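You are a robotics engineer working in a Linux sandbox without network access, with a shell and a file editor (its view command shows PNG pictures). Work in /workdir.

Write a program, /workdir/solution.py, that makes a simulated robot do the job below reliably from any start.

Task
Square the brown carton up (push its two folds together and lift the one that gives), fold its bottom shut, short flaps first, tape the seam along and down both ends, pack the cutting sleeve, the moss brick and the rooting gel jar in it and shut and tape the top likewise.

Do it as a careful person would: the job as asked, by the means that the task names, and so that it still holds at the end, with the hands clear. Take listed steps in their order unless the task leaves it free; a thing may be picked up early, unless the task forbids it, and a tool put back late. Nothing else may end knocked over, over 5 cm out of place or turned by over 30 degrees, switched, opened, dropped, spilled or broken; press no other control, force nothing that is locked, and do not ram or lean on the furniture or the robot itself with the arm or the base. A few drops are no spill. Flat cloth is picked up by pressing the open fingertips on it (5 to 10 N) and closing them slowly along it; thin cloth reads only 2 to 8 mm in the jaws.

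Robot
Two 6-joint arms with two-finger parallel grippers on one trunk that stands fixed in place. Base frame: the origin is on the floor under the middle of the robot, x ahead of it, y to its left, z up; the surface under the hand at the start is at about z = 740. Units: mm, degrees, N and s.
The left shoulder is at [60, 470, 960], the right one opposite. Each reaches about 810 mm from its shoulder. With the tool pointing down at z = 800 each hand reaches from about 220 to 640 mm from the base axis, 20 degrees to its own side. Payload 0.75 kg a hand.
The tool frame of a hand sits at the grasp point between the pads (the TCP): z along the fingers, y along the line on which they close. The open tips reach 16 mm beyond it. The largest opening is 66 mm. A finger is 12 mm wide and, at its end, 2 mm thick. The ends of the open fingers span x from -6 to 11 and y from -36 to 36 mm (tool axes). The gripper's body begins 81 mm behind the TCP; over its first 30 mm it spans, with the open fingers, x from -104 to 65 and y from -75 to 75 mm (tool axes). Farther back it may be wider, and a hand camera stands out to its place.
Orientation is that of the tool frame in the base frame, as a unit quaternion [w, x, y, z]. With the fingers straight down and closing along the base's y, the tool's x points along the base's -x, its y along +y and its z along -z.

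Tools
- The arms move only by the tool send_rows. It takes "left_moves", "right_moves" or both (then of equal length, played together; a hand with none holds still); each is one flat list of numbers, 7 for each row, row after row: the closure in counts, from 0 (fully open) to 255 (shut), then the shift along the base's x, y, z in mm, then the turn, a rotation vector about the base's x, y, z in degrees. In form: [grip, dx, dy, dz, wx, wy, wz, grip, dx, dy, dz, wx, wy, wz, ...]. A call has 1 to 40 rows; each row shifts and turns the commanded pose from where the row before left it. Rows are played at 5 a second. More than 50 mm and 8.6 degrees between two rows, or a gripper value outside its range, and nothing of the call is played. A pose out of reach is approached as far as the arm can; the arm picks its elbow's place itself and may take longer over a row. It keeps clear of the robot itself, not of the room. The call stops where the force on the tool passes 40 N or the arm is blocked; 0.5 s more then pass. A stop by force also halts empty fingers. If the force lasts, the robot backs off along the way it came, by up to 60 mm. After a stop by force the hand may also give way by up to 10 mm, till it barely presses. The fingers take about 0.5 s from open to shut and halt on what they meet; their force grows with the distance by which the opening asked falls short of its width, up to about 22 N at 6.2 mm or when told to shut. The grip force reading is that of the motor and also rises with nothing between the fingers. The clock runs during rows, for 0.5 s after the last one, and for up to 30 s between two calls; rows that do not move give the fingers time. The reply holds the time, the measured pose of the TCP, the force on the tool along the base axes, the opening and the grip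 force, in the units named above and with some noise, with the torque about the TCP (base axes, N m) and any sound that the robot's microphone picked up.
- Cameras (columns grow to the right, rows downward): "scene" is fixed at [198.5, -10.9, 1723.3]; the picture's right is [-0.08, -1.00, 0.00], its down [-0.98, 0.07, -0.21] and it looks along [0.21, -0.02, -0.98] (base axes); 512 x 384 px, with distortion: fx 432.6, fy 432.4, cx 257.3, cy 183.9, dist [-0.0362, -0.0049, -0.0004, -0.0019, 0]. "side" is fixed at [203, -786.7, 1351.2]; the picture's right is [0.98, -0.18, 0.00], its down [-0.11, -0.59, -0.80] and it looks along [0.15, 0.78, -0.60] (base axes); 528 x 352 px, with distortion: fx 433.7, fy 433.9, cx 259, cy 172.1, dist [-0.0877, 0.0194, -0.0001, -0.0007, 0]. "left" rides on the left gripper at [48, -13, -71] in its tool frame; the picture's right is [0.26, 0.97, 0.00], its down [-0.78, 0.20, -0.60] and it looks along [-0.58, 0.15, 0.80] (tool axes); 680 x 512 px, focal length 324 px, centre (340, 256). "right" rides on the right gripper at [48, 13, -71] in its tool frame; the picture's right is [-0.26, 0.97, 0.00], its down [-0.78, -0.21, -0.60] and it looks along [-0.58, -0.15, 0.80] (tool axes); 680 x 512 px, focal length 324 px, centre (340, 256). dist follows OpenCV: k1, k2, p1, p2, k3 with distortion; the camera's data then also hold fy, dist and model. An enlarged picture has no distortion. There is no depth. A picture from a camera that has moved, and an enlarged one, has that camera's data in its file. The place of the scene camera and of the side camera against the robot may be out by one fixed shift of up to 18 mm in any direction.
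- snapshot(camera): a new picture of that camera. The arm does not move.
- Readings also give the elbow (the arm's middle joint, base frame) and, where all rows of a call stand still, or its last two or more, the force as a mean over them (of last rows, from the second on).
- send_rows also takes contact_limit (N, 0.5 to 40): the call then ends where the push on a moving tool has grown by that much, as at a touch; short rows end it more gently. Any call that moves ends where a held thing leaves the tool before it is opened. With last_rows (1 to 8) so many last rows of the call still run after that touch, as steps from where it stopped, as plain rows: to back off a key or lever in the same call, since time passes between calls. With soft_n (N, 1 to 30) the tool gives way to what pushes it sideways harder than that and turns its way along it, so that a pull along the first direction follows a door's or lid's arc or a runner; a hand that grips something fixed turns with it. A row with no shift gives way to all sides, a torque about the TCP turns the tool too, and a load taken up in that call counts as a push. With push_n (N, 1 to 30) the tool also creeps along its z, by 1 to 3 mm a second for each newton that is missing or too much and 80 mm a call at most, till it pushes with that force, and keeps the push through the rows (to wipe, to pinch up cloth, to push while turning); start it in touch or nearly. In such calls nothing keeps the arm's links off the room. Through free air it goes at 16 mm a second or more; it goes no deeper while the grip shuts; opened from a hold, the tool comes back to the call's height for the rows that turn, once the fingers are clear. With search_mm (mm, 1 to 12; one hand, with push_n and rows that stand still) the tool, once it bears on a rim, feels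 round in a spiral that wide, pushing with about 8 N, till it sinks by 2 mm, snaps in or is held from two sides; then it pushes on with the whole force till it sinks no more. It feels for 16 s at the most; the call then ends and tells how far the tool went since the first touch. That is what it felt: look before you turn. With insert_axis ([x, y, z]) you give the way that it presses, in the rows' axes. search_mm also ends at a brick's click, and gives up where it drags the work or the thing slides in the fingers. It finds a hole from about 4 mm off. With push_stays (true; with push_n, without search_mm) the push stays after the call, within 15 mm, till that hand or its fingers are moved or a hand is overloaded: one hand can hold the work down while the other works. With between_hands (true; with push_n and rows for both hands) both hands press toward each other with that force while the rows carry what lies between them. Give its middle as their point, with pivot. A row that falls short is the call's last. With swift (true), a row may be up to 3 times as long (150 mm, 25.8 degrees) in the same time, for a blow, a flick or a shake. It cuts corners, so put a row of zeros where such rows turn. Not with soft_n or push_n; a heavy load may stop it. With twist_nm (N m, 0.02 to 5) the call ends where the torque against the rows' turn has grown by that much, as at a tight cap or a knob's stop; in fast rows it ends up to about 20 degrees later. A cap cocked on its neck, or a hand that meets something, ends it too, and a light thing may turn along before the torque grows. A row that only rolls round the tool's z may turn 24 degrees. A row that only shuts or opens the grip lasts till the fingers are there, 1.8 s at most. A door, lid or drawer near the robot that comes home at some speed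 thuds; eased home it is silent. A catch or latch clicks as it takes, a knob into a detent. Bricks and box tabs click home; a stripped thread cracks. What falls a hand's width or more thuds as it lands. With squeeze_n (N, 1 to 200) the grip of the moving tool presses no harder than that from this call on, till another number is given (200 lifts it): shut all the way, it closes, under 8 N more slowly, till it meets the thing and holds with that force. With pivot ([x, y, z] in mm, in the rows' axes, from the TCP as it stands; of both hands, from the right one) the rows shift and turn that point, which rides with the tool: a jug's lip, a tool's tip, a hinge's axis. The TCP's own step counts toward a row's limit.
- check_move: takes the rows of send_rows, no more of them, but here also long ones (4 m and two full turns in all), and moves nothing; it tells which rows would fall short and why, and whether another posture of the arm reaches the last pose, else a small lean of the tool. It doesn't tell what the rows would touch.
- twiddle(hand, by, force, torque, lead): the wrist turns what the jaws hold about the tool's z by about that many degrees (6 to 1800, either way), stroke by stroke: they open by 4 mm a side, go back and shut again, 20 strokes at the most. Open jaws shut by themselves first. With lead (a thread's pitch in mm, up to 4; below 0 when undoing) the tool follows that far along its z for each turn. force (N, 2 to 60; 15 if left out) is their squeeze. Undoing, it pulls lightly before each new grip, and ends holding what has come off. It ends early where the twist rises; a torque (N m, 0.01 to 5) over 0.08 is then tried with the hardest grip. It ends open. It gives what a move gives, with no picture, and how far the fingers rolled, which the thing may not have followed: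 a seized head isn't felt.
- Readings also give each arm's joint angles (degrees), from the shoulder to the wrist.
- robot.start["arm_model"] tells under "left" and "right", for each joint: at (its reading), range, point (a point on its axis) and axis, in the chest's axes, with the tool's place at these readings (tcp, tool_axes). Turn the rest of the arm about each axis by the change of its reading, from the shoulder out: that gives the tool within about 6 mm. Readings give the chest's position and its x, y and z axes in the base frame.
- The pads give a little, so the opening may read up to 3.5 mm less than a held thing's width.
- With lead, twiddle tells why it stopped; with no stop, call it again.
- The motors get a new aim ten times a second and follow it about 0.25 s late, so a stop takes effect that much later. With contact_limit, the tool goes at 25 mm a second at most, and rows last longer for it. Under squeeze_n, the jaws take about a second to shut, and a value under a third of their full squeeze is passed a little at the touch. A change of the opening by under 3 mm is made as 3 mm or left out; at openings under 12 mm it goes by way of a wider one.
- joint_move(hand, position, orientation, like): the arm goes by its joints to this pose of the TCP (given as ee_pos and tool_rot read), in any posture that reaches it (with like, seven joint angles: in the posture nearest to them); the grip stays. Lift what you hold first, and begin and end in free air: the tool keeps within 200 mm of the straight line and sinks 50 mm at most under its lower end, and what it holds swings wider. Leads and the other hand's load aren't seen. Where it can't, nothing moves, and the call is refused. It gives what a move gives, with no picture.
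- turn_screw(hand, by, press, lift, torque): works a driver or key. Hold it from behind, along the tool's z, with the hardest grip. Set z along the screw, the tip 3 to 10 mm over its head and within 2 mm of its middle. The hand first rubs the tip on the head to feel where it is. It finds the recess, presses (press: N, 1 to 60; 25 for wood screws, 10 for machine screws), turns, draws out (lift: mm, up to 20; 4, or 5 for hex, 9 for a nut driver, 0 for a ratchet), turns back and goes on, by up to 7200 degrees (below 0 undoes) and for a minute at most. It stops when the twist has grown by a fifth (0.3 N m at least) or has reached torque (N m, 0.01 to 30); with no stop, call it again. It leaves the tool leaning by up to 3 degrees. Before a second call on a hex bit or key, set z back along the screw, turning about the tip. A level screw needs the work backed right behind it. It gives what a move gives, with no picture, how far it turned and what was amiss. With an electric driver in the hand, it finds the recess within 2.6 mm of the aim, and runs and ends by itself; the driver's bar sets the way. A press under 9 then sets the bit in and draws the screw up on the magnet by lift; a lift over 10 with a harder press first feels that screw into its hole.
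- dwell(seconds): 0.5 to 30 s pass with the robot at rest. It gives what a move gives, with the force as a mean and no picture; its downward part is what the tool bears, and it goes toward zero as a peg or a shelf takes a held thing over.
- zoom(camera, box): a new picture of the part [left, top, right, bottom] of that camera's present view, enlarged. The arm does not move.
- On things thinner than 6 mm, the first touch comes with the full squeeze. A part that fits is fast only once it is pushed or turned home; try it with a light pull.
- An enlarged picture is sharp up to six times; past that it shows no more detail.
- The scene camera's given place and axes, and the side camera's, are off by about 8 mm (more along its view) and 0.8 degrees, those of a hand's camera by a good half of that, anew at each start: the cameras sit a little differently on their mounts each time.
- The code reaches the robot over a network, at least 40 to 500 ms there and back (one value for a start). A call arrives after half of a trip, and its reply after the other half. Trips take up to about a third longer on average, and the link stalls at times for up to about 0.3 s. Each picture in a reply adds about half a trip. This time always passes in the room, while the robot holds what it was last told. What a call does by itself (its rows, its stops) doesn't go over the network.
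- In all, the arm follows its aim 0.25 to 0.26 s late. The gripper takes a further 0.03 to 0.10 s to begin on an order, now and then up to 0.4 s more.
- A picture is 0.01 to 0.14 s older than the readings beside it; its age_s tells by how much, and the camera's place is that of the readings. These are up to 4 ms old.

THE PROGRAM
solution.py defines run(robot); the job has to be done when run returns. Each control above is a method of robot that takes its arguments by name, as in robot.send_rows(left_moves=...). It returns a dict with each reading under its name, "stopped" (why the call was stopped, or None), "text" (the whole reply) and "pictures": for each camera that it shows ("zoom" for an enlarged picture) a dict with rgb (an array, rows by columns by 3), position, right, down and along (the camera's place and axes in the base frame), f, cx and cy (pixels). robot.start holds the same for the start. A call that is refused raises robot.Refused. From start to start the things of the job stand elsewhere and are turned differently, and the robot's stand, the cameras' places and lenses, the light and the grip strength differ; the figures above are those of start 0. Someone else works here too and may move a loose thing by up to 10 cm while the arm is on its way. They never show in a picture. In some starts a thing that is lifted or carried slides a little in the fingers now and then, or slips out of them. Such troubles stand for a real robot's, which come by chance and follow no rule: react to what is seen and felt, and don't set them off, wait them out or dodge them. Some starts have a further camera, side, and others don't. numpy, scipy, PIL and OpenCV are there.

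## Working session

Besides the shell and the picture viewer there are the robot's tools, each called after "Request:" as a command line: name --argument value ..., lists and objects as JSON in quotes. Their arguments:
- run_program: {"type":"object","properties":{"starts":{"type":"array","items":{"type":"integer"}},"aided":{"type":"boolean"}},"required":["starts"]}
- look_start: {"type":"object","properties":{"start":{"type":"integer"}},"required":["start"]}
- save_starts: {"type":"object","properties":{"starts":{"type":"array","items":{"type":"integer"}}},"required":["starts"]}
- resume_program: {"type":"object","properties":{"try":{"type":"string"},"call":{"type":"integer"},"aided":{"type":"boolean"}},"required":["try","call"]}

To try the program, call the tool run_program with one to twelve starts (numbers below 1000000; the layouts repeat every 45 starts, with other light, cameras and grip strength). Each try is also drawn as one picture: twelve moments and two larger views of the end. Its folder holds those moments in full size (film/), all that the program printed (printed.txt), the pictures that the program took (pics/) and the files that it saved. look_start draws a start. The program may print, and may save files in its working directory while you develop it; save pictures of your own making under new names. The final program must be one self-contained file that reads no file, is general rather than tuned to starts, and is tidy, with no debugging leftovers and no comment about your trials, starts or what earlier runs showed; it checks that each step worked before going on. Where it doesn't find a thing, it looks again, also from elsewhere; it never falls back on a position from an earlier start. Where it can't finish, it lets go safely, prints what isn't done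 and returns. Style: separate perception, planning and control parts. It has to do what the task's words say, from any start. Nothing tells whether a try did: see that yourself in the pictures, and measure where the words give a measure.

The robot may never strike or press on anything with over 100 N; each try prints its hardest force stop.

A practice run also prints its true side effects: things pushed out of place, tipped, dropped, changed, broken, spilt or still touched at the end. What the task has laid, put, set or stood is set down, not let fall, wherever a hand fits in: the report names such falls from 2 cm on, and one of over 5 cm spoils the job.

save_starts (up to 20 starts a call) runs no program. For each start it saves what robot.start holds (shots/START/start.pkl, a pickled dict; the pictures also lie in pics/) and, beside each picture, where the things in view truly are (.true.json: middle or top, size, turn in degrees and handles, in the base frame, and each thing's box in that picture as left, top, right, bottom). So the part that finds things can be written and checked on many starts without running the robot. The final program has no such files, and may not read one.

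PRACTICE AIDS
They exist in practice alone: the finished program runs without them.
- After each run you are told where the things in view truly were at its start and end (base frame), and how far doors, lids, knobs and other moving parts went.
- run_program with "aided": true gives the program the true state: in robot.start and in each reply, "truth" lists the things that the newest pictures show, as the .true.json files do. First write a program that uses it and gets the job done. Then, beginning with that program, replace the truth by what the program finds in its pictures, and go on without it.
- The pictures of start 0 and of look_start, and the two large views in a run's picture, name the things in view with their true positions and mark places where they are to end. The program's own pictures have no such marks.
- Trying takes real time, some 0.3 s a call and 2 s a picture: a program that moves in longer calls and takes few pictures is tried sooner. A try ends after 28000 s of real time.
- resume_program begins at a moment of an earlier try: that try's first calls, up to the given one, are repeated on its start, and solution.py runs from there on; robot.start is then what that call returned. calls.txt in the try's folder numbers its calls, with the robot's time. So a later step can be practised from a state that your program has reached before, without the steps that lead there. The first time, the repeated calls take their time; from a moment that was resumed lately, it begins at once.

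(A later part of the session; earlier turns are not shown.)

View /workdir/view/verify1.png

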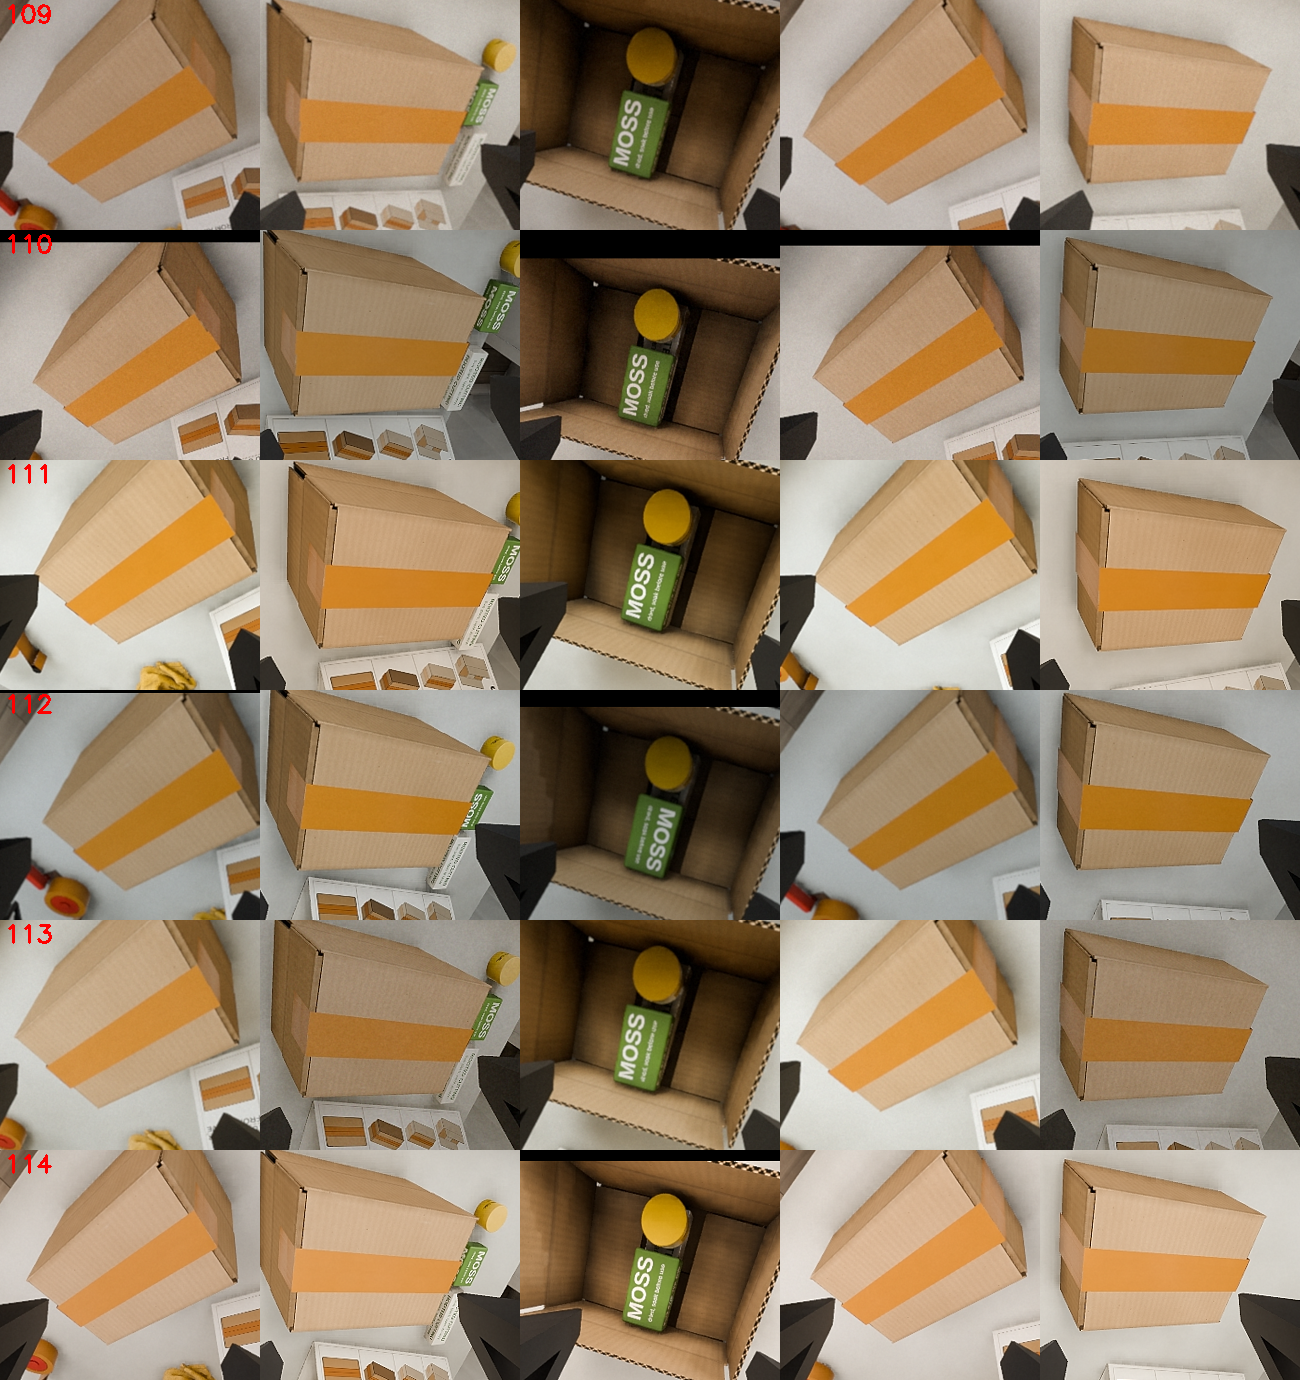

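Request:
run_program --starts '[115,116,117,118,119,120,121,122,123,124,125,126]' --aided false

```text
start 115: the program ran to its end; ended at 2029 s after 825 calls; force stops 0; side effects: none; picture: runs/122_start115/film.png
truly, at the start (base frame, mm): brown carton middle [371.0, -78.0, 742.0], turned -89.0 degrees; cutting sleeve middle [502.0, 122.0, 759.0], turned -92.0 degrees; brown carton inside top [326.0, -79.0, 818.0], turned -89.0 degrees; moss brick middle [395.0, 124.0, 756.0], turned -88.0 degrees; rooting gel jar middle [317.0, 103.0, 760.0], turned -68.0 degrees; brown carton left wall middle [370.0, -43.0, 748.0], turned to 2.0 degrees (shut 90.0, open 0.0); brown carton front bottom flap middle [282.0, -80.0, 742.0], turned to 0.0 degrees (shut 90.0, open 0.0); brown carton left bottom flap middle [285.0, -45.0, 748.0], turned to 0.0 degrees (shut 90.0, open 0.0); brown carton back wall middle [374.0, -228.0, 751.0], turned to 178.0 degrees (shut 90.0, open 0.0); brown carton back bottom flap middle [285.0, -230.0, 751.0], turned to 0.0 degrees (shut 90.0, open 0.0); brown carton left top flap middle [455.0, -41.0, 748.0], turned to 0.0 degrees (shut 90.0, open 0.0); brown carton front top flap middle [459.0, -76.0, 742.0], turned to 0.0 degrees (shut 90.0, open 0.0); brown carton back top flap middle [463.0, -226.0, 751.0], turned to 0.0 degrees (shut 90.0, open 0.0)
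truly, at the end (base frame, mm): brown carton middle [317.0, -46.0, 792.0], turned 91.0 degrees; cutting sleeve middle [396.0, -43.0, 763.0], turned 2.0 degrees; brown carton inside top [394.0, -45.0, 748.0], turned 91.0 degrees; moss brick middle [419.0, -45.0, 798.0], turned -178.0 degrees; rooting gel jar middle [346.0, -47.0, 802.0], turned -121.0 degrees; red tape gun middle [361.0, -554.0, 769.0], turned -6.0 degrees; brown carton left top flap middle [395.0, -119.0, 836.0], turned to 94.4 degrees (shut 90.0, open 0.0); brown carton left wall middle [395.0, -157.0, 792.0], turned to 90.2 degrees (shut 90.0, open 0.0)
truly, parts that move: brown carton left wall turns from 90 (shut) to 0 (open) degrees: 2 at the start, 2 to 135 on the way, 90.2 at the end; brown carton front bottom flap turns from 90 (shut) to 0 (open) degrees: 0 at the start, -1.4 to 90.7 on the way, 90.1 at the end; brown carton left bottom flap turns from 90 (shut) to 0 (open) degrees: 0 at the start, 0 to 161.4 on the way, 92.2 at the end; brown carton back wall turns from 90 (shut) to 0 (open) degrees: 178 at the start, 45 to 178 on the way, 89.8 at the end; brown carton back bottom flap turns from 90 (shut) to 0 (open) degrees: 0 at the start, -1.4 to 90.7 on the way, 90.1 at the end; brown carton left top flap turns from 90 (shut) to 0 (open) degrees: 0 at the start, 0 to 161.6 on the way, 94.4 at the end; brown carton front top flap turns from 90 (shut) to 0 (open) degrees: 0 at the start, -0.8 to 90.7 on the way, 90.6 at the end; brown carton back top flap turns from 90 (shut) to 0 (open) degrees: 0 at the start, -0.5 to 90.8 on the way, 90.6 at the end
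Trying to put the goods aside: the left hand lands on something.

start 116: the program ran to its end; ended at 2257 s after 823 calls; force stops 0; side effects: none; picture: runs/122_start116/film.png
truly, at the start (base frame, mm): brown carton middle [359.0, -230.0, 742.0], turned -78.0 degrees; cutting sleeve middle [510.0, 0.0, 759.0], turned -79.0 degrees; brown carton inside top [315.0, -239.0, 818.0], turned -78.0 degrees; moss brick middle [407.0, -28.0, 756.0], turned -111.0 degrees; rooting gel jar middle [325.0, 9.0, 760.0], turned -86.0 degrees; brown carton left wall middle [351.0, -195.0, 748.0], turned to 2.0 degrees (shut 90.0, open 0.0); brown carton left bottom flap middle [268.0, -213.0, 748.0], turned to 0.0 degrees (shut 90.0, open 0.0); brown carton back wall middle [389.0, -376.0, 751.0], turned to 178.0 degrees (shut 90.0, open 0.0); brown carton left top flap middle [434.0, -178.0, 748.0], turned to 0.0 degrees (shut 90.0, open 0.0); brown carton back top flap middle [476.0, -358.0, 751.0], turned to 0.0 degrees (shut 90.0, open 0.0); brown carton back bottom flap middle [302.0, -394.0, 751.0], turned to 0.0 degrees (shut 90.0, open 0.0); brown carton front bottom flap middle [272.0, -248.0, 742.0], turned to 0.0 degrees (shut 90.0, open 0.0); brown carton front top flap middle [445.0, -211.0, 742.0], turned to 0.0 degrees (shut 90.0, open 0.0); red tape gun middle [403.0, -665.0, 769.0], turned -16.0 degrees; carton leaflet middle [720.0, -95.0, 873.0], turned -77.0 degrees
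truly, at the end (base frame, mm): brown carton middle [467.0, -46.0, 792.0], turned -89.0 degrees; cutting sleeve middle [392.0, -49.0, 763.0], turned 1.0 degrees; brown carton inside top [391.0, -48.0, 748.0], turned -89.0 degrees; moss brick middle [419.0, -49.0, 798.0], turned -180.0 degrees; rooting gel jar middle [343.0, -51.0, 802.0], turned -108.0 degrees; brown carton right top flap middle [392.0, -121.0, 834.0], turned to 98.1 degrees (shut 90.0, open 0.0); brown carton right wall middle [393.0, -159.0, 792.0], turned to 90.6 degrees (shut 90.0, open 0.0); red tape gun middle [408.0, -671.0, 769.0], turned -17.0 degrees
truly, parts that move: brown carton left wall turns from 90 (shut) to 0 (open) degrees: 2 at the start, 2 to 135 on the way, 90.6 at the end; brown carton left bottom flap turns from 90 (shut) to 0 (open) degrees: 0 at the start, 0 to 172 on the way, 92.9 at the end; brown carton back wall turns from 90 (shut) to 0 (open) degrees: 178 at the start, 45 to 178 on the way, 89.4 at the end; brown carton left top flap turns from 90 (shut) to 0 (open) degrees: 0 at the start, 0 to 171.7 on the way, 96.5 at the end; brown carton back top flap turns from 90 (shut) to 0 (open) degrees: 0 at the start, -0.6 to 90.7 on the way, 90.7 at the end; brown carton back bottom flap turns from 90 (shut) to 0 (open) degrees: 0 at the start, 0 to 90.9 on the way, 90.1 at the end; brown carton front bottom flap turns from 90 (shut) to 0 (open) degrees: 0 at the start, 0 to 90.8 on the way, 90.1 at the end; brown carton front top flap turns from 90 (shut) to 0 (open) degrees: 0 at the start, 0 to 90.9 on the way, 90.7 at the end
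Trying to turn the carton: the carton is not where it was.

start 117: the program ran to its end; ended at 2030 s after 814 calls; force stops 0; side effects: none; picture: runs/122_start117/film.png
truly, at the start (base frame, mm): brown carton middle [425.0, -45.0, 742.0], turned -71.0 degrees; cutting sleeve middle [564.0, 149.0, 759.0], turned -89.0 degrees; brown carton inside top [383.0, -59.0, 818.0], turned -71.0 degrees; moss brick middle [462.0, 177.0, 756.0], turned -97.0 degrees; rooting gel jar middle [377.0, 151.0, 760.0], turned -80.0 degrees; brown carton left wall middle [414.0, -12.0, 748.0], turned to 2.0 degrees (shut 90.0, open 0.0); brown carton left bottom flap middle [334.0, -39.0, 748.0], turned to 0.0 degrees (shut 90.0, open 0.0); brown carton left top flap middle [494.0, 16.0, 748.0], turned to 0.0 degrees (shut 90.0, open 0.0); brown carton front bottom flap middle [341.0, -74.0, 742.0], turned to 0.0 degrees (shut 90.0, open 0.0); brown carton back bottom flap middle [390.0, -215.0, 751.0], turned to 0.0 degrees (shut 90.0, open 0.0); brown carton front top flap middle [509.0, -16.0, 742.0], turned to 0.0 degrees (shut 90.0, open 0.0); brown carton right bottom flap middle [405.0, -247.0, 744.0], turned to -0.0 degrees (shut 90.0, open 0.0); brown carton back wall middle [474.0, -187.0, 751.0], turned to 178.0 degrees (shut 90.0, open 0.0); brown carton right wall middle [486.0, -220.0, 744.0], turned to 2.0 degrees (shut 90.0, open 0.0); carton leaflet middle [743.0, 141.0, 873.0], turned -89.0 degrees; brown carton back top flap middle [558.0, -158.0, 751.0], turned to 0.0 degrees (shut 90.0, open 0.0)
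truly, at the end (base frame, mm): brown carton middle [467.0, -36.0, 792.0], turned -89.0 degrees; cutting sleeve middle [393.0, -43.0, 763.0], turned 0.0 degrees; brown carton inside top [390.0, -37.0, 748.0], turned -89.0 degrees; moss brick middle [417.0, -40.0, 798.0], turned -179.0 degrees; rooting gel jar middle [342.0, -38.0, 802.0], turned -132.0 degrees; red tape gun middle [505.0, -493.0, 769.0], turned 3.0 degrees; brown carton right top flap middle [391.0, -112.0, 834.0], turned to 97.1 degrees (shut 90.0, open 0.0); brown carton right wall middle [392.0, -150.0, 792.0], turned to 89.0 degrees (shut 90.0, open 0.0)
truly, parts that move: brown carton left wall turns from 90 (shut) to 0 (open) degrees: 2 at the start, 2 to 135 on the way, 89 at the end; brown carton left bottom flap turns from 90 (shut) to 0 (open) degrees: 0 at the start, 0 to 164.8 on the way, 93.6 at the end; brown carton left top flap turns from 90 (shut) to 0 (open) degrees: 0 at the start, 0 to 172 on the way, 97.1 at the end; brown carton front bottom flap turns from 90 (shut) to 0 (open) degrees: 0 at the start, -1.4 to 90.8 on the way, 90.1 at the end; brown carton back bottom flap turns from 90 (shut) to 0 (open) degrees: 0 at the start, -1.5 to 90.9 on the way, 90.1 at the end; brown carton front top flap turns from 90 (shut) to 0 (open) degrees: 0 at the start, -1.2 to 90.8 on the way, 90.7 at the end; brown carton right bottom flap turns from 90 (shut) to 0 (open) degrees: -0 at the start, -0 to 165 on the way, 93.5 at the end; brown carton back wall turns from 90 (shut) to 0 (open) degrees: 178 at the start, 45 to 178 on the way, 91 at the end
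Trying to turn the carton: the carton is not where it was.

start 118: the program ran to its end; ended at 2210 s after 840 calls; force stops 0; side effects: none; picture: runs/122_start118/film.png
truly, at the start (base frame, mm): brown carton middle [462.0, -91.0, 742.0], turned -64.0 degrees; cutting sleeve middle [605.0, 148.0, 759.0], turned -87.0 degrees; brown carton inside top [422.0, -111.0, 818.0], turned -64.0 degrees; moss brick middle [519.0, 144.0, 756.0], turned -113.0 degrees; rooting gel jar middle [412.0, 177.0, 760.0], turned -96.0 degrees; brown carton front bottom flap middle [382.0, -131.0, 742.0], turned to 0.0 degrees (shut 90.0, open 0.0); brown carton left bottom flap middle [370.0, -98.0, 748.0], turned to 0.0 degrees (shut 90.0, open 0.0); brown carton back bottom flap middle [449.0, -265.0, 751.0], turned to 0.0 degrees (shut 90.0, open 0.0); brown carton left wall middle [446.0, -60.0, 748.0], turned to 2.0 degrees (shut 90.0, open 0.0); brown carton back wall middle [529.0, -226.0, 751.0], turned to 178.0 degrees (shut 90.0, open 0.0); brown carton left top flap middle [523.0, -22.0, 748.0], turned to 0.0 degrees (shut 90.0, open 0.0); brown carton front top flap middle [542.0, -52.0, 742.0], turned to 0.0 degrees (shut 90.0, open 0.0); brown carton back top flap middle [608.0, -186.0, 751.0], turned to 0.0 degrees (shut 90.0, open 0.0)
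truly, at the end (base frame, mm): brown carton middle [307.0, -48.0, 792.0], turned 89.0 degrees; cutting sleeve middle [388.0, -50.0, 763.0], turned -2.0 degrees; brown carton inside top [383.0, -49.0, 748.0], turned 89.0 degrees; moss brick middle [415.0, -47.0, 798.0], turned 179.0 degrees; rooting gel jar middle [338.0, -46.0, 802.0], turned -149.0 degrees; red tape gun middle [484.0, -550.0, 769.0], turned -6.0 degrees; brown carton left top flap middle [382.0, -122.0, 834.0], turned to 98.1 degrees (shut 90.0, open 0.0); brown carton left wall middle [381.0, -160.0, 792.0], turned to 89.2 degrees (shut 90.0, open 0.0)
truly, parts that move: brown carton front bottom flap turns from 90 (shut) to 0 (open) degrees: 0 at the start, 0 to 90.8 on the way, 90 at the end; brown carton left bottom flap turns from 90 (shut) to 0 (open) degrees: 0 at the start, 0 to 161.6 on the way, 91.3 at the end; brown carton back bottom flap turns from 90 (shut) to 0 (open) degrees: 0 at the start, 0 to 90.7 on the way, 90 at the end; brown carton left wall turns from 90 (shut) to 0 (open) degrees: 2 at the start, 2 to 135 on the way, 89.2 at the end; brown carton back wall turns from 90 (shut) to 0 (open) degrees: 178 at the start, 45 to 178 on the way, 90.8 at the end; brown carton left top flap turns from 90 (shut) to 0 (open) degrees: 0 at the start, 0 to 164 on the way, 98.1 at the end; brown carton front top flap turns from 90 (shut) to 0 (open) degrees: 0 at the start, -0.7 to 90.8 on the way, 90.8 at the end; brown carton back top flap turns from 90 (shut) to 0 (open) degrees: 0 at the start, -0.6 to 90.9 on the way, 90.8 at the end
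Trying to turn the carton: the carton is not where it was.

start 119: the program ran to its end; ended at 2311 s after 933 calls; force stops 0; side effects: none; picture: runs/122_start119/film.png
truly, at the start (base frame, mm): brown carton middle [405.0, -139.0, 742.0], turned -87.0 degrees; cutting sleeve middle [563.0, 121.0, 759.0], turned -99.0 degrees; brown carton inside top [360.0, -142.0, 818.0], turned -87.0 degrees; moss brick middle [475.0, 184.0, 756.0], turned -90.0 degrees; rooting gel jar middle [374.0, 173.0, 760.0], turned -80.0 degrees; brown carton back wall middle [414.0, -289.0, 751.0], turned to 178.0 degrees (shut 90.0, open 0.0); brown carton back bottom flap middle [325.0, -294.0, 751.0], turned to 0.0 degrees (shut 90.0, open 0.0); brown carton left wall middle [403.0, -104.0, 748.0], turned to 2.0 degrees (shut 90.0, open 0.0); brown carton front bottom flap middle [316.0, -144.0, 742.0], turned to 0.0 degrees (shut 90.0, open 0.0); brown carton right wall middle [416.0, -324.0, 744.0], turned to 2.0 degrees (shut 90.0, open 0.0); brown carton back top flap middle [502.0, -284.0, 751.0], turned to 0.0 degrees (shut 90.0, open 0.0); brown carton left bottom flap middle [318.0, -109.0, 748.0], turned to 0.0 degrees (shut 90.0, open 0.0); brown carton front top flap middle [494.0, -134.0, 742.0], turned to 0.0 degrees (shut 90.0, open 0.0); brown carton left top flap middle [488.0, -99.0, 748.0], turned to 0.0 degrees (shut 90.0, open 0.0); brown carton right top flap middle [500.0, -319.0, 744.0], turned to -0.0 degrees (shut 90.0, open 0.0); red tape gun middle [456.0, -508.0, 769.0], turned -12.0 degrees
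truly, at the end (base frame, mm): brown carton middle [318.0, -46.0, 792.0], turned 90.0 degrees; cutting sleeve middle [397.0, -32.0, 763.0], turned 0.0 degrees; brown carton inside top [395.0, -47.0, 748.0], turned 90.0 degrees; moss brick middle [424.0, -49.0, 797.0], turned 0.0 degrees; rooting gel jar middle [344.0, -79.0, 769.0], turned -161.0 degrees; red tape gun middle [457.0, -514.0, 769.0], turned -10.0 degrees; brown carton left top flap middle [395.0, -121.0, 835.0], turned to 96.1 degrees (shut 90.0, open 0.0); brown carton left wall middle [395.0, -159.0, 792.0], turned to 90.2 degrees (shut 90.0, open 0.0)
truly, parts that move: brown carton back wall turns from 90 (shut) to 0 (open) degrees: 178 at the start, 45 to 178 on the way, 89.8 at the end; brown carton back bottom flap turns from 90 (shut) to 0 (open) degrees: 0 at the start, 0 to 90.8 on the way, 90 at the end; brown carton left wall turns from 90 (shut) to 0 (open) degrees: 2 at the start, 2 to 135 on the way, 90.2 at the end; brown carton front bottom flap turns from 90 (shut) to 0 (open) degrees: 0 at the start, 0 to 90.8 on the way, 90 at the end; brown carton right wall turns from 90 (shut) to 0 (open) degrees: 2 at the start, 2 to 135 on the way, 90.2 at the end; brown carton back top flap turns from 90 (shut) to 0 (open) degrees: 0 at the start, -0.9 to 90.8 on the way, 90.7 at the end; brown carton left bottom flap turns from 90 (shut) to 0 (open) degrees: 0 at the start, 0 to 162.4 on the way, 89.7 at the end; brown carton front top flap turns from 90 (shut) to 0 (open) degrees: 0 at the start, -0.9 to 90.7 on the way, 90.7 at the end
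Trying to put the goods aside: the moss brick is not between the fingers.
Trying to turn the carton: the carton is not where it was.
Trying to pack the moss brick: the carton is not where it was.

start 120: the program ran to its end; ended at 1990 s after 783 calls; force stops 0; side effects: none; picture: runs/122_start120/film.png
truly, at the start (base frame, mm): brown carton middle [478.0, -24.0, 742.0], turned -96.0 degrees; cutting sleeve middle [566.0, 240.0, 759.0], turned -80.0 degrees; brown carton inside top [433.0, -19.0, 818.0], turned -96.0 degrees; moss brick middle [478.0, 228.0, 756.0], turned -93.0 degrees; rooting gel jar middle [378.0, 228.0, 760.0], turned -96.0 degrees; brown carton front bottom flap middle [389.0, -15.0, 742.0], turned to 0.0 degrees (shut 90.0, open 0.0); brown carton back bottom flap middle [374.0, -164.0, 751.0], turned to 0.0 degrees (shut 90.0, open 0.0); brown carton left bottom flap middle [397.0, 20.0, 748.0], turned to 0.0 degrees (shut 90.0, open 0.0); brown carton back wall middle [463.0, -173.0, 751.0], turned to 178.0 degrees (shut 90.0, open 0.0); brown carton left wall middle [481.0, 11.0, 748.0], turned to 2.0 degrees (shut 90.0, open 0.0); brown carton left top flap middle [566.0, 3.0, 748.0], turned to 0.0 degrees (shut 90.0, open 0.0); brown carton front top flap middle [566.0, -33.0, 742.0], turned to 0.0 degrees (shut 90.0, open 0.0); brown carton back top flap middle [551.0, -182.0, 751.0], turned to 0.0 degrees (shut 90.0, open 0.0)
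truly, at the end (base frame, mm): brown carton middle [312.0, -44.0, 792.0], turned 91.0 degrees; cutting sleeve middle [391.0, -44.0, 763.0], turned 0.0 degrees; brown carton inside top [389.0, -43.0, 748.0], turned 91.0 degrees; moss brick middle [414.0, -45.0, 798.0], turned -178.0 degrees; rooting gel jar middle [343.0, -46.0, 801.0], turned -177.0 degrees; red tape gun middle [508.0, -469.0, 769.0], turned -7.0 degrees; brown carton left top flap middle [391.0, -118.0, 836.0], turned to 95.3 degrees (shut 90.0, open 0.0); brown carton left wall middle [391.0, -156.0, 792.0], turned to 90.5 degrees (shut 90.0, open 0.0)
truly, parts that move: brown carton front bottom flap turns from 90 (shut) to 0 (open) degrees: 0 at the start, -1.5 to 90.6 on the way, 90 at the end; brown carton back bottom flap turns from 90 (shut) to 0 (open) degrees: 0 at the start, -1.4 to 90.6 on the way, 90 at the end; brown carton left bottom flap turns from 90 (shut) to 0 (open) degrees: 0 at the start, 0 to 161.2 on the way, 90.6 at the end; brown carton back wall turns from 90 (shut) to 0 (open) degrees: 178 at the start, 45 to 178 on the way, 89.5 at the end; brown carton left wall turns from 90 (shut) to 0 (open) degrees: 2 at the start, 2 to 135 on the way, 90.5 at the end; brown carton left top flap turns from 90 (shut) to 0 (open) degrees: 0 at the start, 0 to 161.8 on the way, 95.3 at the end; brown carton front top flap turns from 90 (shut) to 0 (open) degrees: 0 at the start, -0.6 to 90.7 on the way, 90.7 at the end; brown carton back top flap turns from 90 (shut) to 0 (open) degrees: 0 at the start, -1 to 90.7 on the way, 90.6 at the end

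start 121: the program ran to its end; ended at 2013 s after 800 calls; force stops 0; side effects: none; picture: runs/122_start121/film.png
truly, at the start (base frame, mm): brown carton middle [353.0, -138.0, 742.0], turned -102.0 degrees; cutting sleeve middle [510.0, 122.0, 759.0], turned -73.0 degrees; brown carton inside top [309.0, -129.0, 818.0], turned -102.0 degrees; moss brick middle [414.0, 91.0, 756.0], turned -100.0 degrees; rooting gel jar middle [329.0, 131.0, 760.0], turned -91.0 degrees; brown carton back wall middle [322.0, -285.0, 751.0], turned to 178.0 degrees (shut 90.0, open 0.0); brown carton back top flap middle [408.0, -303.0, 751.0], turned to 0.0 degrees (shut 90.0, open 0.0); brown carton left wall middle [360.0, -104.0, 748.0], turned to 2.0 degrees (shut 90.0, open 0.0); brown carton front top flap middle [440.0, -157.0, 742.0], turned to 0.0 degrees (shut 90.0, open 0.0); brown carton left top flap middle [443.0, -122.0, 748.0], turned to 0.0 degrees (shut 90.0, open 0.0); brown carton right wall middle [314.0, -319.0, 744.0], turned to 2.0 degrees (shut 90.0, open 0.0); brown carton back bottom flap middle [235.0, -266.0, 751.0], turned to 0.0 degrees (shut 90.0, open 0.0); brown carton right top flap middle [397.0, -337.0, 744.0], turned to -0.0 degrees (shut 90.0, open 0.0); brown carton front bottom flap middle [266.0, -120.0, 742.0], turned to 0.0 degrees (shut 90.0, open 0.0); brown carton left bottom flap middle [277.0, -86.0, 748.0], turned to 0.0 degrees (shut 90.0, open 0.0); brown carton right bottom flap middle [231.0, -302.0, 744.0], turned to -0.0 degrees (shut 90.0, open 0.0)
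truly, at the end (base frame, mm): brown carton middle [470.0, -39.0, 792.0], turned -90.0 degrees; cutting sleeve middle [395.0, -40.0, 763.0], turned -1.0 degrees; brown carton inside top [393.0, -39.0, 748.0], turned -90.0 degrees; moss brick middle [418.0, -38.0, 798.0], turned -180.0 degrees; rooting gel jar middle [349.0, -38.0, 802.0], turned -142.0 degrees; red tape gun middle [443.0, -536.0, 769.0], turned -2.0 degrees; brown carton right top flap middle [393.0, -112.0, 836.0], turned to 94.8 degrees (shut 90.0, open 0.0); brown carton right wall middle [393.0, -150.0, 792.0], turned to 89.9 degrees (shut 90.0, open 0.0)
truly, parts that move: brown carton back wall turns from 90 (shut) to 0 (open) degrees: 178 at the start, 45 to 178 on the way, 90.1 at the end; brown carton back top flap turns from 90 (shut) to 0 (open) degrees: 0 at the start, -0.7 to 90.8 on the way, 90.6 at the end; brown carton left wall turns from 90 (shut) to 0 (open) degrees: 2 at the start, 2 to 135 on the way, 89.9 at the end; brown carton front top flap turns from 90 (shut) to 0 (open) degrees: 0 at the start, -1.2 to 90.8 on the way, 90.6 at the end; brown carton left top flap turns from 90 (shut) to 0 (open) degrees: 0 at the start, 0 to 163.1 on the way, 94.8 at the end; brown carton right wall turns from 90 (shut) to 0 (open) degrees: 2 at the start, 2 to 135 on the way, 89.9 at the end; brown carton back bottom flap turns from 90 (shut) to 0 (open) degrees: 0 at the start, -1.4 to 90.7 on the way, 90.1 at the end; brown carton right top flap turns from 90 (shut) to 0 (open) degrees: -0 at the start, -0 to 163.5 on the way, 94.8 at the end

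start 122: the program ran to its end; ended at 2042 s after 828 calls; force stops 0; side effects: none; picture: runs/122_start122/film.png
truly, at the start (base frame, mm): brown carton middle [394.0, -153.0, 742.0], turned -103.0 degrees; cutting sleeve middle [508.0, 99.0, 759.0], turned -90.0 degrees; brown carton inside top [350.0, -144.0, 818.0], turned -103.0 degrees; moss brick middle [393.0, 84.0, 756.0], turned -104.0 degrees; rooting gel jar middle [311.0, 129.0, 760.0], turned -94.0 degrees; brown carton left bottom flap middle [318.0, -100.0, 748.0], turned to 0.0 degrees (shut 90.0, open 0.0); brown carton left wall middle [401.0, -119.0, 748.0], turned to 2.0 degrees (shut 90.0, open 0.0); brown carton front bottom flap middle [307.0, -134.0, 742.0], turned to 0.0 degrees (shut 90.0, open 0.0); brown carton back bottom flap middle [274.0, -280.0, 751.0], turned to 0.0 degrees (shut 90.0, open 0.0); brown carton back wall middle [361.0, -300.0, 751.0], turned to 178.0 degrees (shut 90.0, open 0.0); brown carton left top flap middle [484.0, -138.0, 748.0], turned to 0.0 degrees (shut 90.0, open 0.0); brown carton right bottom flap middle [270.0, -315.0, 744.0], turned to -0.0 degrees (shut 90.0, open 0.0); brown carton front top flap middle [480.0, -173.0, 742.0], turned to 0.0 degrees (shut 90.0, open 0.0); brown carton right wall middle [353.0, -334.0, 744.0], turned to 2.0 degrees (shut 90.0, open 0.0); brown carton back top flap middle [447.0, -319.0, 751.0], turned to 0.0 degrees (shut 90.0, open 0.0); carton leaflet middle [683.0, 130.0, 873.0], turned -80.0 degrees
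truly, at the end (base frame, mm): brown carton middle [304.0, -40.0, 792.0], turned 89.0 degrees; cutting sleeve middle [384.0, -42.0, 763.0], turned -1.0 degrees; brown carton inside top [381.0, -41.0, 748.0], turned 89.0 degrees; moss brick middle [404.0, -39.0, 798.0], turned 179.0 degrees; rooting gel jar middle [331.0, -39.0, 802.0], turned -148.0 degrees; red tape gun middle [448.0, -591.0, 769.0], turned -2.0 degrees; brown carton left top flap middle [380.0, -115.0, 834.0], turned to 97.3 degrees (shut 90.0, open 0.0); brown carton left wall middle [379.0, -152.0, 792.0], turned to 89.7 degrees (shut 90.0, open 0.0)
truly, parts that move: brown carton left bottom flap turns from 90 (shut) to 0 (open) degrees: 0 at the start, 0 to 163.6 on the way, 92 at the end; brown carton left wall turns from 90 (shut) to 0 (open) degrees: 2 at the start, 2 to 135 on the way, 89.7 at the end; brown carton front bottom flap turns from 90 (shut) to 0 (open) degrees: 0 at the start, -1.5 to 90.8 on the way, 90.1 at the end; brown carton back bottom flap turns from 90 (shut) to 0 (open) degrees: 0 at the start, -1.4 to 90.8 on the way, 90.2 at the end; brown carton back wall turns from 90 (shut) to 0 (open) degrees: 178 at the start, 45 to 178 on the way, 90.3 at the end; brown carton left top flap turns from 90 (shut) to 0 (open) degrees: 0 at the start, 0 to 162.9 on the way, 97.3 at the end; brown carton right bottom flap turns from 90 (shut) to 0 (open) degrees: -0 at the start, -0 to 162.4 on the way, 93.6 at the end; brown carton front top flap turns from 90 (shut) to 0 (open) degrees: 0 at the start, -1.3 to 90.8 on the way, 90.8 at the end

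start 123: the program ran to its end; ended at 1941 s after 805 calls; force stops 0; side effects: none; picture: runs/122_start123/film.png
truly, at the start (base frame, mm): brown carton middle [428.0, -28.0, 742.0], turned -78.0 degrees; cutting sleeve middle [560.0, 177.0, 759.0], turned -83.0 degrees; brown carton inside top [385.0, -37.0, 818.0], turned -78.0 degrees; moss brick middle [468.0, 169.0, 756.0], turned -114.0 degrees; rooting gel jar middle [364.0, 163.0, 760.0], turned -99.0 degrees; brown carton back bottom flap middle [373.0, -193.0, 751.0], turned to 0.0 degrees (shut 90.0, open 0.0); brown carton front bottom flap middle [342.0, -46.0, 742.0], turned to 0.0 degrees (shut 90.0, open 0.0); brown carton left bottom flap middle [338.0, -11.0, 748.0], turned to 0.0 degrees (shut 90.0, open 0.0); brown carton right bottom flap middle [384.0, -227.0, 744.0], turned to -0.0 degrees (shut 90.0, open 0.0); brown carton back wall middle [460.0, -174.0, 751.0], turned to 178.0 degrees (shut 90.0, open 0.0); brown carton left wall middle [421.0, 6.0, 748.0], turned to 2.0 degrees (shut 90.0, open 0.0); brown carton left top flap middle [504.0, 24.0, 748.0], turned to 0.0 degrees (shut 90.0, open 0.0); brown carton right wall middle [467.0, -209.0, 744.0], turned to 2.0 degrees (shut 90.0, open 0.0); brown carton back top flap middle [547.0, -156.0, 751.0], turned to 0.0 degrees (shut 90.0, open 0.0); brown carton front top flap middle [515.0, -9.0, 742.0], turned to 0.0 degrees (shut 90.0, open 0.0); brown carton right top flap middle [550.0, -191.0, 744.0], turned to -0.0 degrees (shut 90.0, open 0.0)
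truly, at the end (base frame, mm): brown carton middle [470.0, -39.0, 792.0], turned -89.0 degrees; cutting sleeve middle [392.0, -42.0, 763.0], turned -1.0 degrees; brown carton inside top [393.0, -40.0, 748.0], turned -89.0 degrees; moss brick middle [423.0, -39.0, 797.0], turned 180.0 degrees; rooting gel jar middle [346.0, -41.0, 801.0], turned -168.0 degrees; red tape gun middle [461.0, -559.0, 769.0], turned -11.0 degrees; brown carton right top flap middle [394.0, -112.0, 837.0], turned to 93.5 degrees (shut 90.0, open 0.0); brown carton right wall middle [394.0, -151.0, 792.0], turned to 90.9 degrees (shut 90.0, open 0.0)
truly, parts that move: brown carton back bottom flap turns from 90 (shut) to 0 (open) degrees: 0 at the start, -1.4 to 90.6 on the way, 90 at the end; brown carton front bottom flap turns from 90 (shut) to 0 (open) degrees: 0 at the start, -1.5 to 90.6 on the way, 90 at the end; brown carton left bottom flap turns from 90 (shut) to 0 (open) degrees: 0 at the start, 0 to 161.6 on the way, 91 at the end; brown carton right bottom flap turns from 90 (shut) to 0 (open) degrees: -0 at the start, -0 to 160.9 on the way, 90.3 at the end; brown carton back wall turns from 90 (shut) to 0 (open) degrees: 178 at the start, 45 to 178 on the way, 89.1 at the end; brown carton left wall turns from 90 (shut) to 0 (open) degrees: 2 at the start, 2 to 135 on the way, 90.9 at the end; brown carton left top flap turns from 90 (shut) to 0 (open) degrees: 0 at the start, 0 to 158 on the way, 92.7 at the end; brown carton right wall turns from 90 (shut) to 0 (open) degrees: 2 at the start, 2 to 135 on the way, 90.9 at the end
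Trying to put the goods aside: the left hand lands on something.

start 124: the program ran to its end; ended at 2099 s after 816 calls; force stops 0; side effects: none; picture: runs/122_start124/film.png
truly, at the start (base frame, mm): brown carton middle [356.0, -83.0, 742.0], turned -93.0 degrees; cutting sleeve middle [513.0, 131.0, 759.0], turned -97.0 degrees; brown carton inside top [312.0, -81.0, 818.0], turned -93.0 degrees; moss brick middle [413.0, 177.0, 756.0], turned -112.0 degrees; rooting gel jar middle [314.0, 146.0, 760.0], turned -86.0 degrees; brown carton back wall middle [349.0, -233.0, 751.0], turned to 178.0 degrees (shut 90.0, open 0.0); brown carton back top flap middle [437.0, -237.0, 751.0], turned to 0.0 degrees (shut 90.0, open 0.0); brown carton back bottom flap middle [260.0, -228.0, 751.0], turned to 0.0 degrees (shut 90.0, open 0.0); brown carton front top flap middle [445.0, -88.0, 742.0], turned to 0.0 degrees (shut 90.0, open 0.0); brown carton left wall middle [358.0, -48.0, 748.0], turned to 2.0 degrees (shut 90.0, open 0.0); brown carton left top flap middle [443.0, -52.0, 748.0], turned to 0.0 degrees (shut 90.0, open 0.0); brown carton front bottom flap middle [268.0, -78.0, 742.0], turned to 0.0 degrees (shut 90.0, open 0.0); brown carton left bottom flap middle [273.0, -43.0, 748.0], turned to 0.0 degrees (shut 90.0, open 0.0); red tape gun middle [435.0, -486.0, 769.0], turned -6.0 degrees
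truly, at the end (base frame, mm): brown carton middle [463.0, -38.0, 792.0], turned -90.0 degrees; cutting sleeve middle [390.0, -36.0, 763.0], turned 0.0 degrees; brown carton inside top [387.0, -38.0, 748.0], turned -90.0 degrees; moss brick middle [417.0, -38.0, 798.0], turned -180.0 degrees; rooting gel jar middle [341.0, -39.0, 801.0], turned -139.0 degrees; red tape gun middle [436.0, -486.0, 769.0], turned -6.0 degrees; brown carton right top flap middle [386.0, -111.0, 834.0], turned to 97.8 degrees (shut 90.0, open 0.0); brown carton right wall middle [386.0, -149.0, 792.0], turned to 90.1 degrees (shut 90.0, open 0.0)
truly, parts that move: brown carton back wall turns from 90 (shut) to 0 (open) degrees: 178 at the start, 45 to 178 on the way, 89.9 at the end; brown carton back top flap turns from 90 (shut) to 0 (open) degrees: 0 at the start, -1.2 to 91 on the way, 90.8 at the end; brown carton back bottom flap turns from 90 (shut) to 0 (open) degrees: 0 at the start, -1.4 to 90.7 on the way, 90 at the end; brown carton front top flap turns from 90 (shut) to 0 (open) degrees: 0 at the start, -1 to 90.9 on the way, 90.8 at the end; brown carton left wall turns from 90 (shut) to 0 (open) degrees: 2 at the start, 2 to 135 on the way, 90.1 at the end; brown carton left top flap turns from 90 (shut) to 0 (open) degrees: 0 at the start, 0 to 161 on the way, 97.7 at the end; brown carton front bottom flap turns from 90 (shut) to 0 (open) degrees: 0 at the start, -1.4 to 90.7 on the way, 90 at the end; brown carton left bottom flap turns from 90 (shut) to 0 (open) degrees: 0 at the start, 0 to 159.2 on the way, 89.8 at the end

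start 125: the program ran to its end; ended at 1935 s after 810 calls; force stops 0; side effects: none; picture: runs/122_start125/film.png
truly, at the start (base frame, mm): brown carton middle [416.0, -72.0, 742.0], turned -104.0 degrees; cutting sleeve middle [558.0, 150.0, 759.0], turned -94.0 degrees; brown carton inside top [372.0, -61.0, 818.0], turned -104.0 degrees; moss brick middle [456.0, 217.0, 756.0], turned -95.0 degrees; rooting gel jar middle [376.0, 214.0, 760.0], turned -74.0 degrees; brown carton left bottom flap middle [342.0, -17.0, 748.0], turned to 0.0 degrees (shut 90.0, open 0.0); brown carton front bottom flap middle [329.0, -51.0, 742.0], turned to 0.0 degrees (shut 90.0, open 0.0); brown carton left wall middle [424.0, -38.0, 748.0], turned to 2.0 degrees (shut 90.0, open 0.0); brown carton back bottom flap middle [293.0, -196.0, 751.0], turned to 0.0 degrees (shut 90.0, open 0.0); brown carton back wall middle [379.0, -217.0, 751.0], turned to 178.0 degrees (shut 90.0, open 0.0); brown carton right bottom flap middle [289.0, -231.0, 744.0], turned to -0.0 degrees (shut 90.0, open 0.0); brown carton left top flap middle [507.0, -58.0, 748.0], turned to 0.0 degrees (shut 90.0, open 0.0); brown carton front top flap middle [502.0, -93.0, 742.0], turned to 0.0 degrees (shut 90.0, open 0.0); brown carton right wall middle [371.0, -252.0, 744.0], turned to 2.0 degrees (shut 90.0, open 0.0); brown carton back top flap middle [466.0, -239.0, 751.0], turned to 0.0 degrees (shut 90.0, open 0.0); brown carton right top flap middle [453.0, -272.0, 744.0], turned to -0.0 degrees (shut 90.0, open 0.0)
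truly, at the end (base frame, mm): brown carton middle [463.0, -44.0, 792.0], turned -91.0 degrees; cutting sleeve middle [388.0, -45.0, 763.0], turned -2.0 degrees; brown carton inside top [387.0, -42.0, 748.0], turned -91.0 degrees; moss brick middle [413.0, -46.0, 798.0], turned 179.0 degrees; rooting gel jar middle [338.0, -40.0, 801.0], turned -127.0 degrees; red tape gun middle [456.0, -469.0, 769.0], turned -22.0 degrees; brown carton right top flap middle [385.0, -117.0, 834.0], turned to 97.3 degrees (shut 90.0, open 0.0); brown carton right wall middle [384.0, -155.0, 792.0], turned to 89.1 degrees (shut 90.0, open 0.0)
truly, parts that move: brown carton left bottom flap turns from 90 (shut) to 0 (open) degrees: 0 at the start, 0 to 161.2 on the way, 90.2 at the end; brown carton front bottom flap turns from 90 (shut) to 0 (open) degrees: 0 at the start, -1.4 to 90.6 on the way, 90 at the end; brown carton left wall turns from 90 (shut) to 0 (open) degrees: 2 at the start, 2 to 135 on the way, 89.1 at the end; brown carton back bottom flap turns from 90 (shut) to 0 (open) degrees: 0 at the start, -1.4 to 90.6 on the way, 90 at the end; brown carton back wall turns from 90 (shut) to 0 (open) degrees: 178 at the start, 45 to 178 on the way, 90.9 at the end; brown carton right bottom flap turns from 90 (shut) to 0 (open) degrees: -0 at the start, -0 to 162.7 on the way, 91.4 at the end; brown carton left top flap turns from 90 (shut) to 0 (open) degrees: 0 at the start, 0 to 160.9 on the way, 95 at the end; brown carton front top flap turns from 90 (shut) to 0 (open) degrees: 0 at the start, -0.7 to 90.8 on the way, 90.6 at the end
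Trying to put the goods aside: the left hand lands on something.

start 126: the program ran to its end; ended at 2206 s after 877 calls; force stops 0; side effects: none; picture: runs/122_start126/film.png
truly, at the start (base frame, mm): brown carton middle [361.0, -230.0, 742.0], turned -80.0 degrees; cutting sleeve middle [499.0, 28.0, 759.0], turned -80.0 degrees; brown carton inside top [317.0, -238.0, 818.0], turned -80.0 degrees; moss brick middle [414.0, 12.0, 756.0], turned -93.0 degrees; rooting gel jar middle [324.0, 27.0, 760.0], turned -57.0 degrees; brown carton back wall middle [387.0, -377.0, 751.0], turned to 178.0 degrees (shut 90.0, open 0.0); brown carton back top flap middle [475.0, -362.0, 751.0], turned to 0.0 degrees (shut 90.0, open 0.0); brown carton back bottom flap middle [300.0, -393.0, 751.0], turned to 0.0 degrees (shut 90.0, open 0.0); brown carton front top flap middle [448.0, -214.0, 742.0], turned to 0.0 degrees (shut 90.0, open 0.0); brown carton left top flap middle [438.0, -180.0, 748.0], turned to 0.0 degrees (shut 90.0, open 0.0); brown carton left wall middle [355.0, -195.0, 748.0], turned to 2.0 degrees (shut 90.0, open 0.0); brown carton front bottom flap middle [273.0, -246.0, 742.0], turned to 0.0 degrees (shut 90.0, open 0.0); brown carton left bottom flap middle [271.0, -210.0, 748.0], turned to 0.0 degrees (shut 90.0, open 0.0); red tape gun middle [394.0, -671.0, 769.0], turned -3.0 degrees
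truly, at the end (base frame, mm): brown carton middle [469.0, -34.0, 792.0], turned -89.0 degrees; cutting sleeve middle [396.0, -35.0, 763.0], turned 2.0 degrees; brown carton inside top [392.0, -35.0, 748.0], turned -89.0 degrees; moss brick middle [419.0, -37.0, 798.0], turned -178.0 degrees; rooting gel jar middle [343.0, -35.0, 802.0], turned -108.0 degrees; brown carton right top flap middle [394.0, -109.0, 833.0], turned to 98.6 degrees (shut 90.0, open 0.0); brown carton right wall middle [394.0, -147.0, 792.0], turned to 90.3 degrees (shut 90.0, open 0.0); red tape gun middle [392.0, -676.0, 769.0], turned -4.0 degrees
truly, parts that move: brown carton back wall turns from 90 (shut) to 0 (open) degrees: 178 at the start, 45 to 178 on the way, 89.7 at the end; brown carton back top flap turns from 90 (shut) to 0 (open) degrees: 0 at the start, -1.1 to 90.9 on the way, 90.9 at the end; brown carton back bottom flap turns from 90 (shut) to 0 (open) degrees: 0 at the start, -1.4 to 90.8 on the way, 90.1 at the end; brown carton front top flap turns from 90 (shut) to 0 (open) degrees: 0 at the start, -1 to 91 on the way, 90.8 at the end; brown carton left top flap turns from 90 (shut) to 0 (open) degrees: 0 at the start, 0 to 163.8 on the way, 99.8 at the end; brown carton left wall turns from 90 (shut) to 0 (open) degrees: 2 at the start, 2 to 135 on the way, 90.3 at the end; brown carton front bottom flap turns from 90 (shut) to 0 (open) degrees: 0 at the start, -1.4 to 90.8 on the way, 90.1 at the end; brown carton left bottom flap turns from 90 (shut) to 0 (open) degrees: 0 at the start, 0 to 161.9 on the way, 92.3 at the end
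Trying to tape the seam: stopped in row 14 (right hand): the held thing left the tool; the commanded pose is now the measured one.
```

```bash
cd /workdir && python tools/verify.py 122 && for d in runs/122_start*; do echo "$d: $(cat $d/printed.txt | tr '\n' '|')"; done
```

```text
runs/122_start115: Trying to put the goods aside: the left hand lands on something.|
runs/122_start116: Trying to turn the carton: the carton is not where it was.|
runs/122_start117: Trying to turn the carton: the carton is not where it was.|
runs/122_start118: Trying to turn the carton: the carton is not where it was.|
runs/122_start119: Trying to put the goods aside: the moss brick is not between the fingers.|Trying to turn the carton: the carton is not where it was.|Trying to pack the moss brick: the carton is not where it was.|
runs/122_start120: 
runs/122_start121: 
runs/122_start122: 
runs/122_start123: Trying to put the goods aside: the left hand lands on something.|
runs/122_start124: 
runs/122_start125: Trying to put the goods aside: the left hand lands on something.|
runs/122_start126: Trying to tape the seam: stopped in row 14 (right hand): the held thing left the tool; the commanded pose is now the measured one.|
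```

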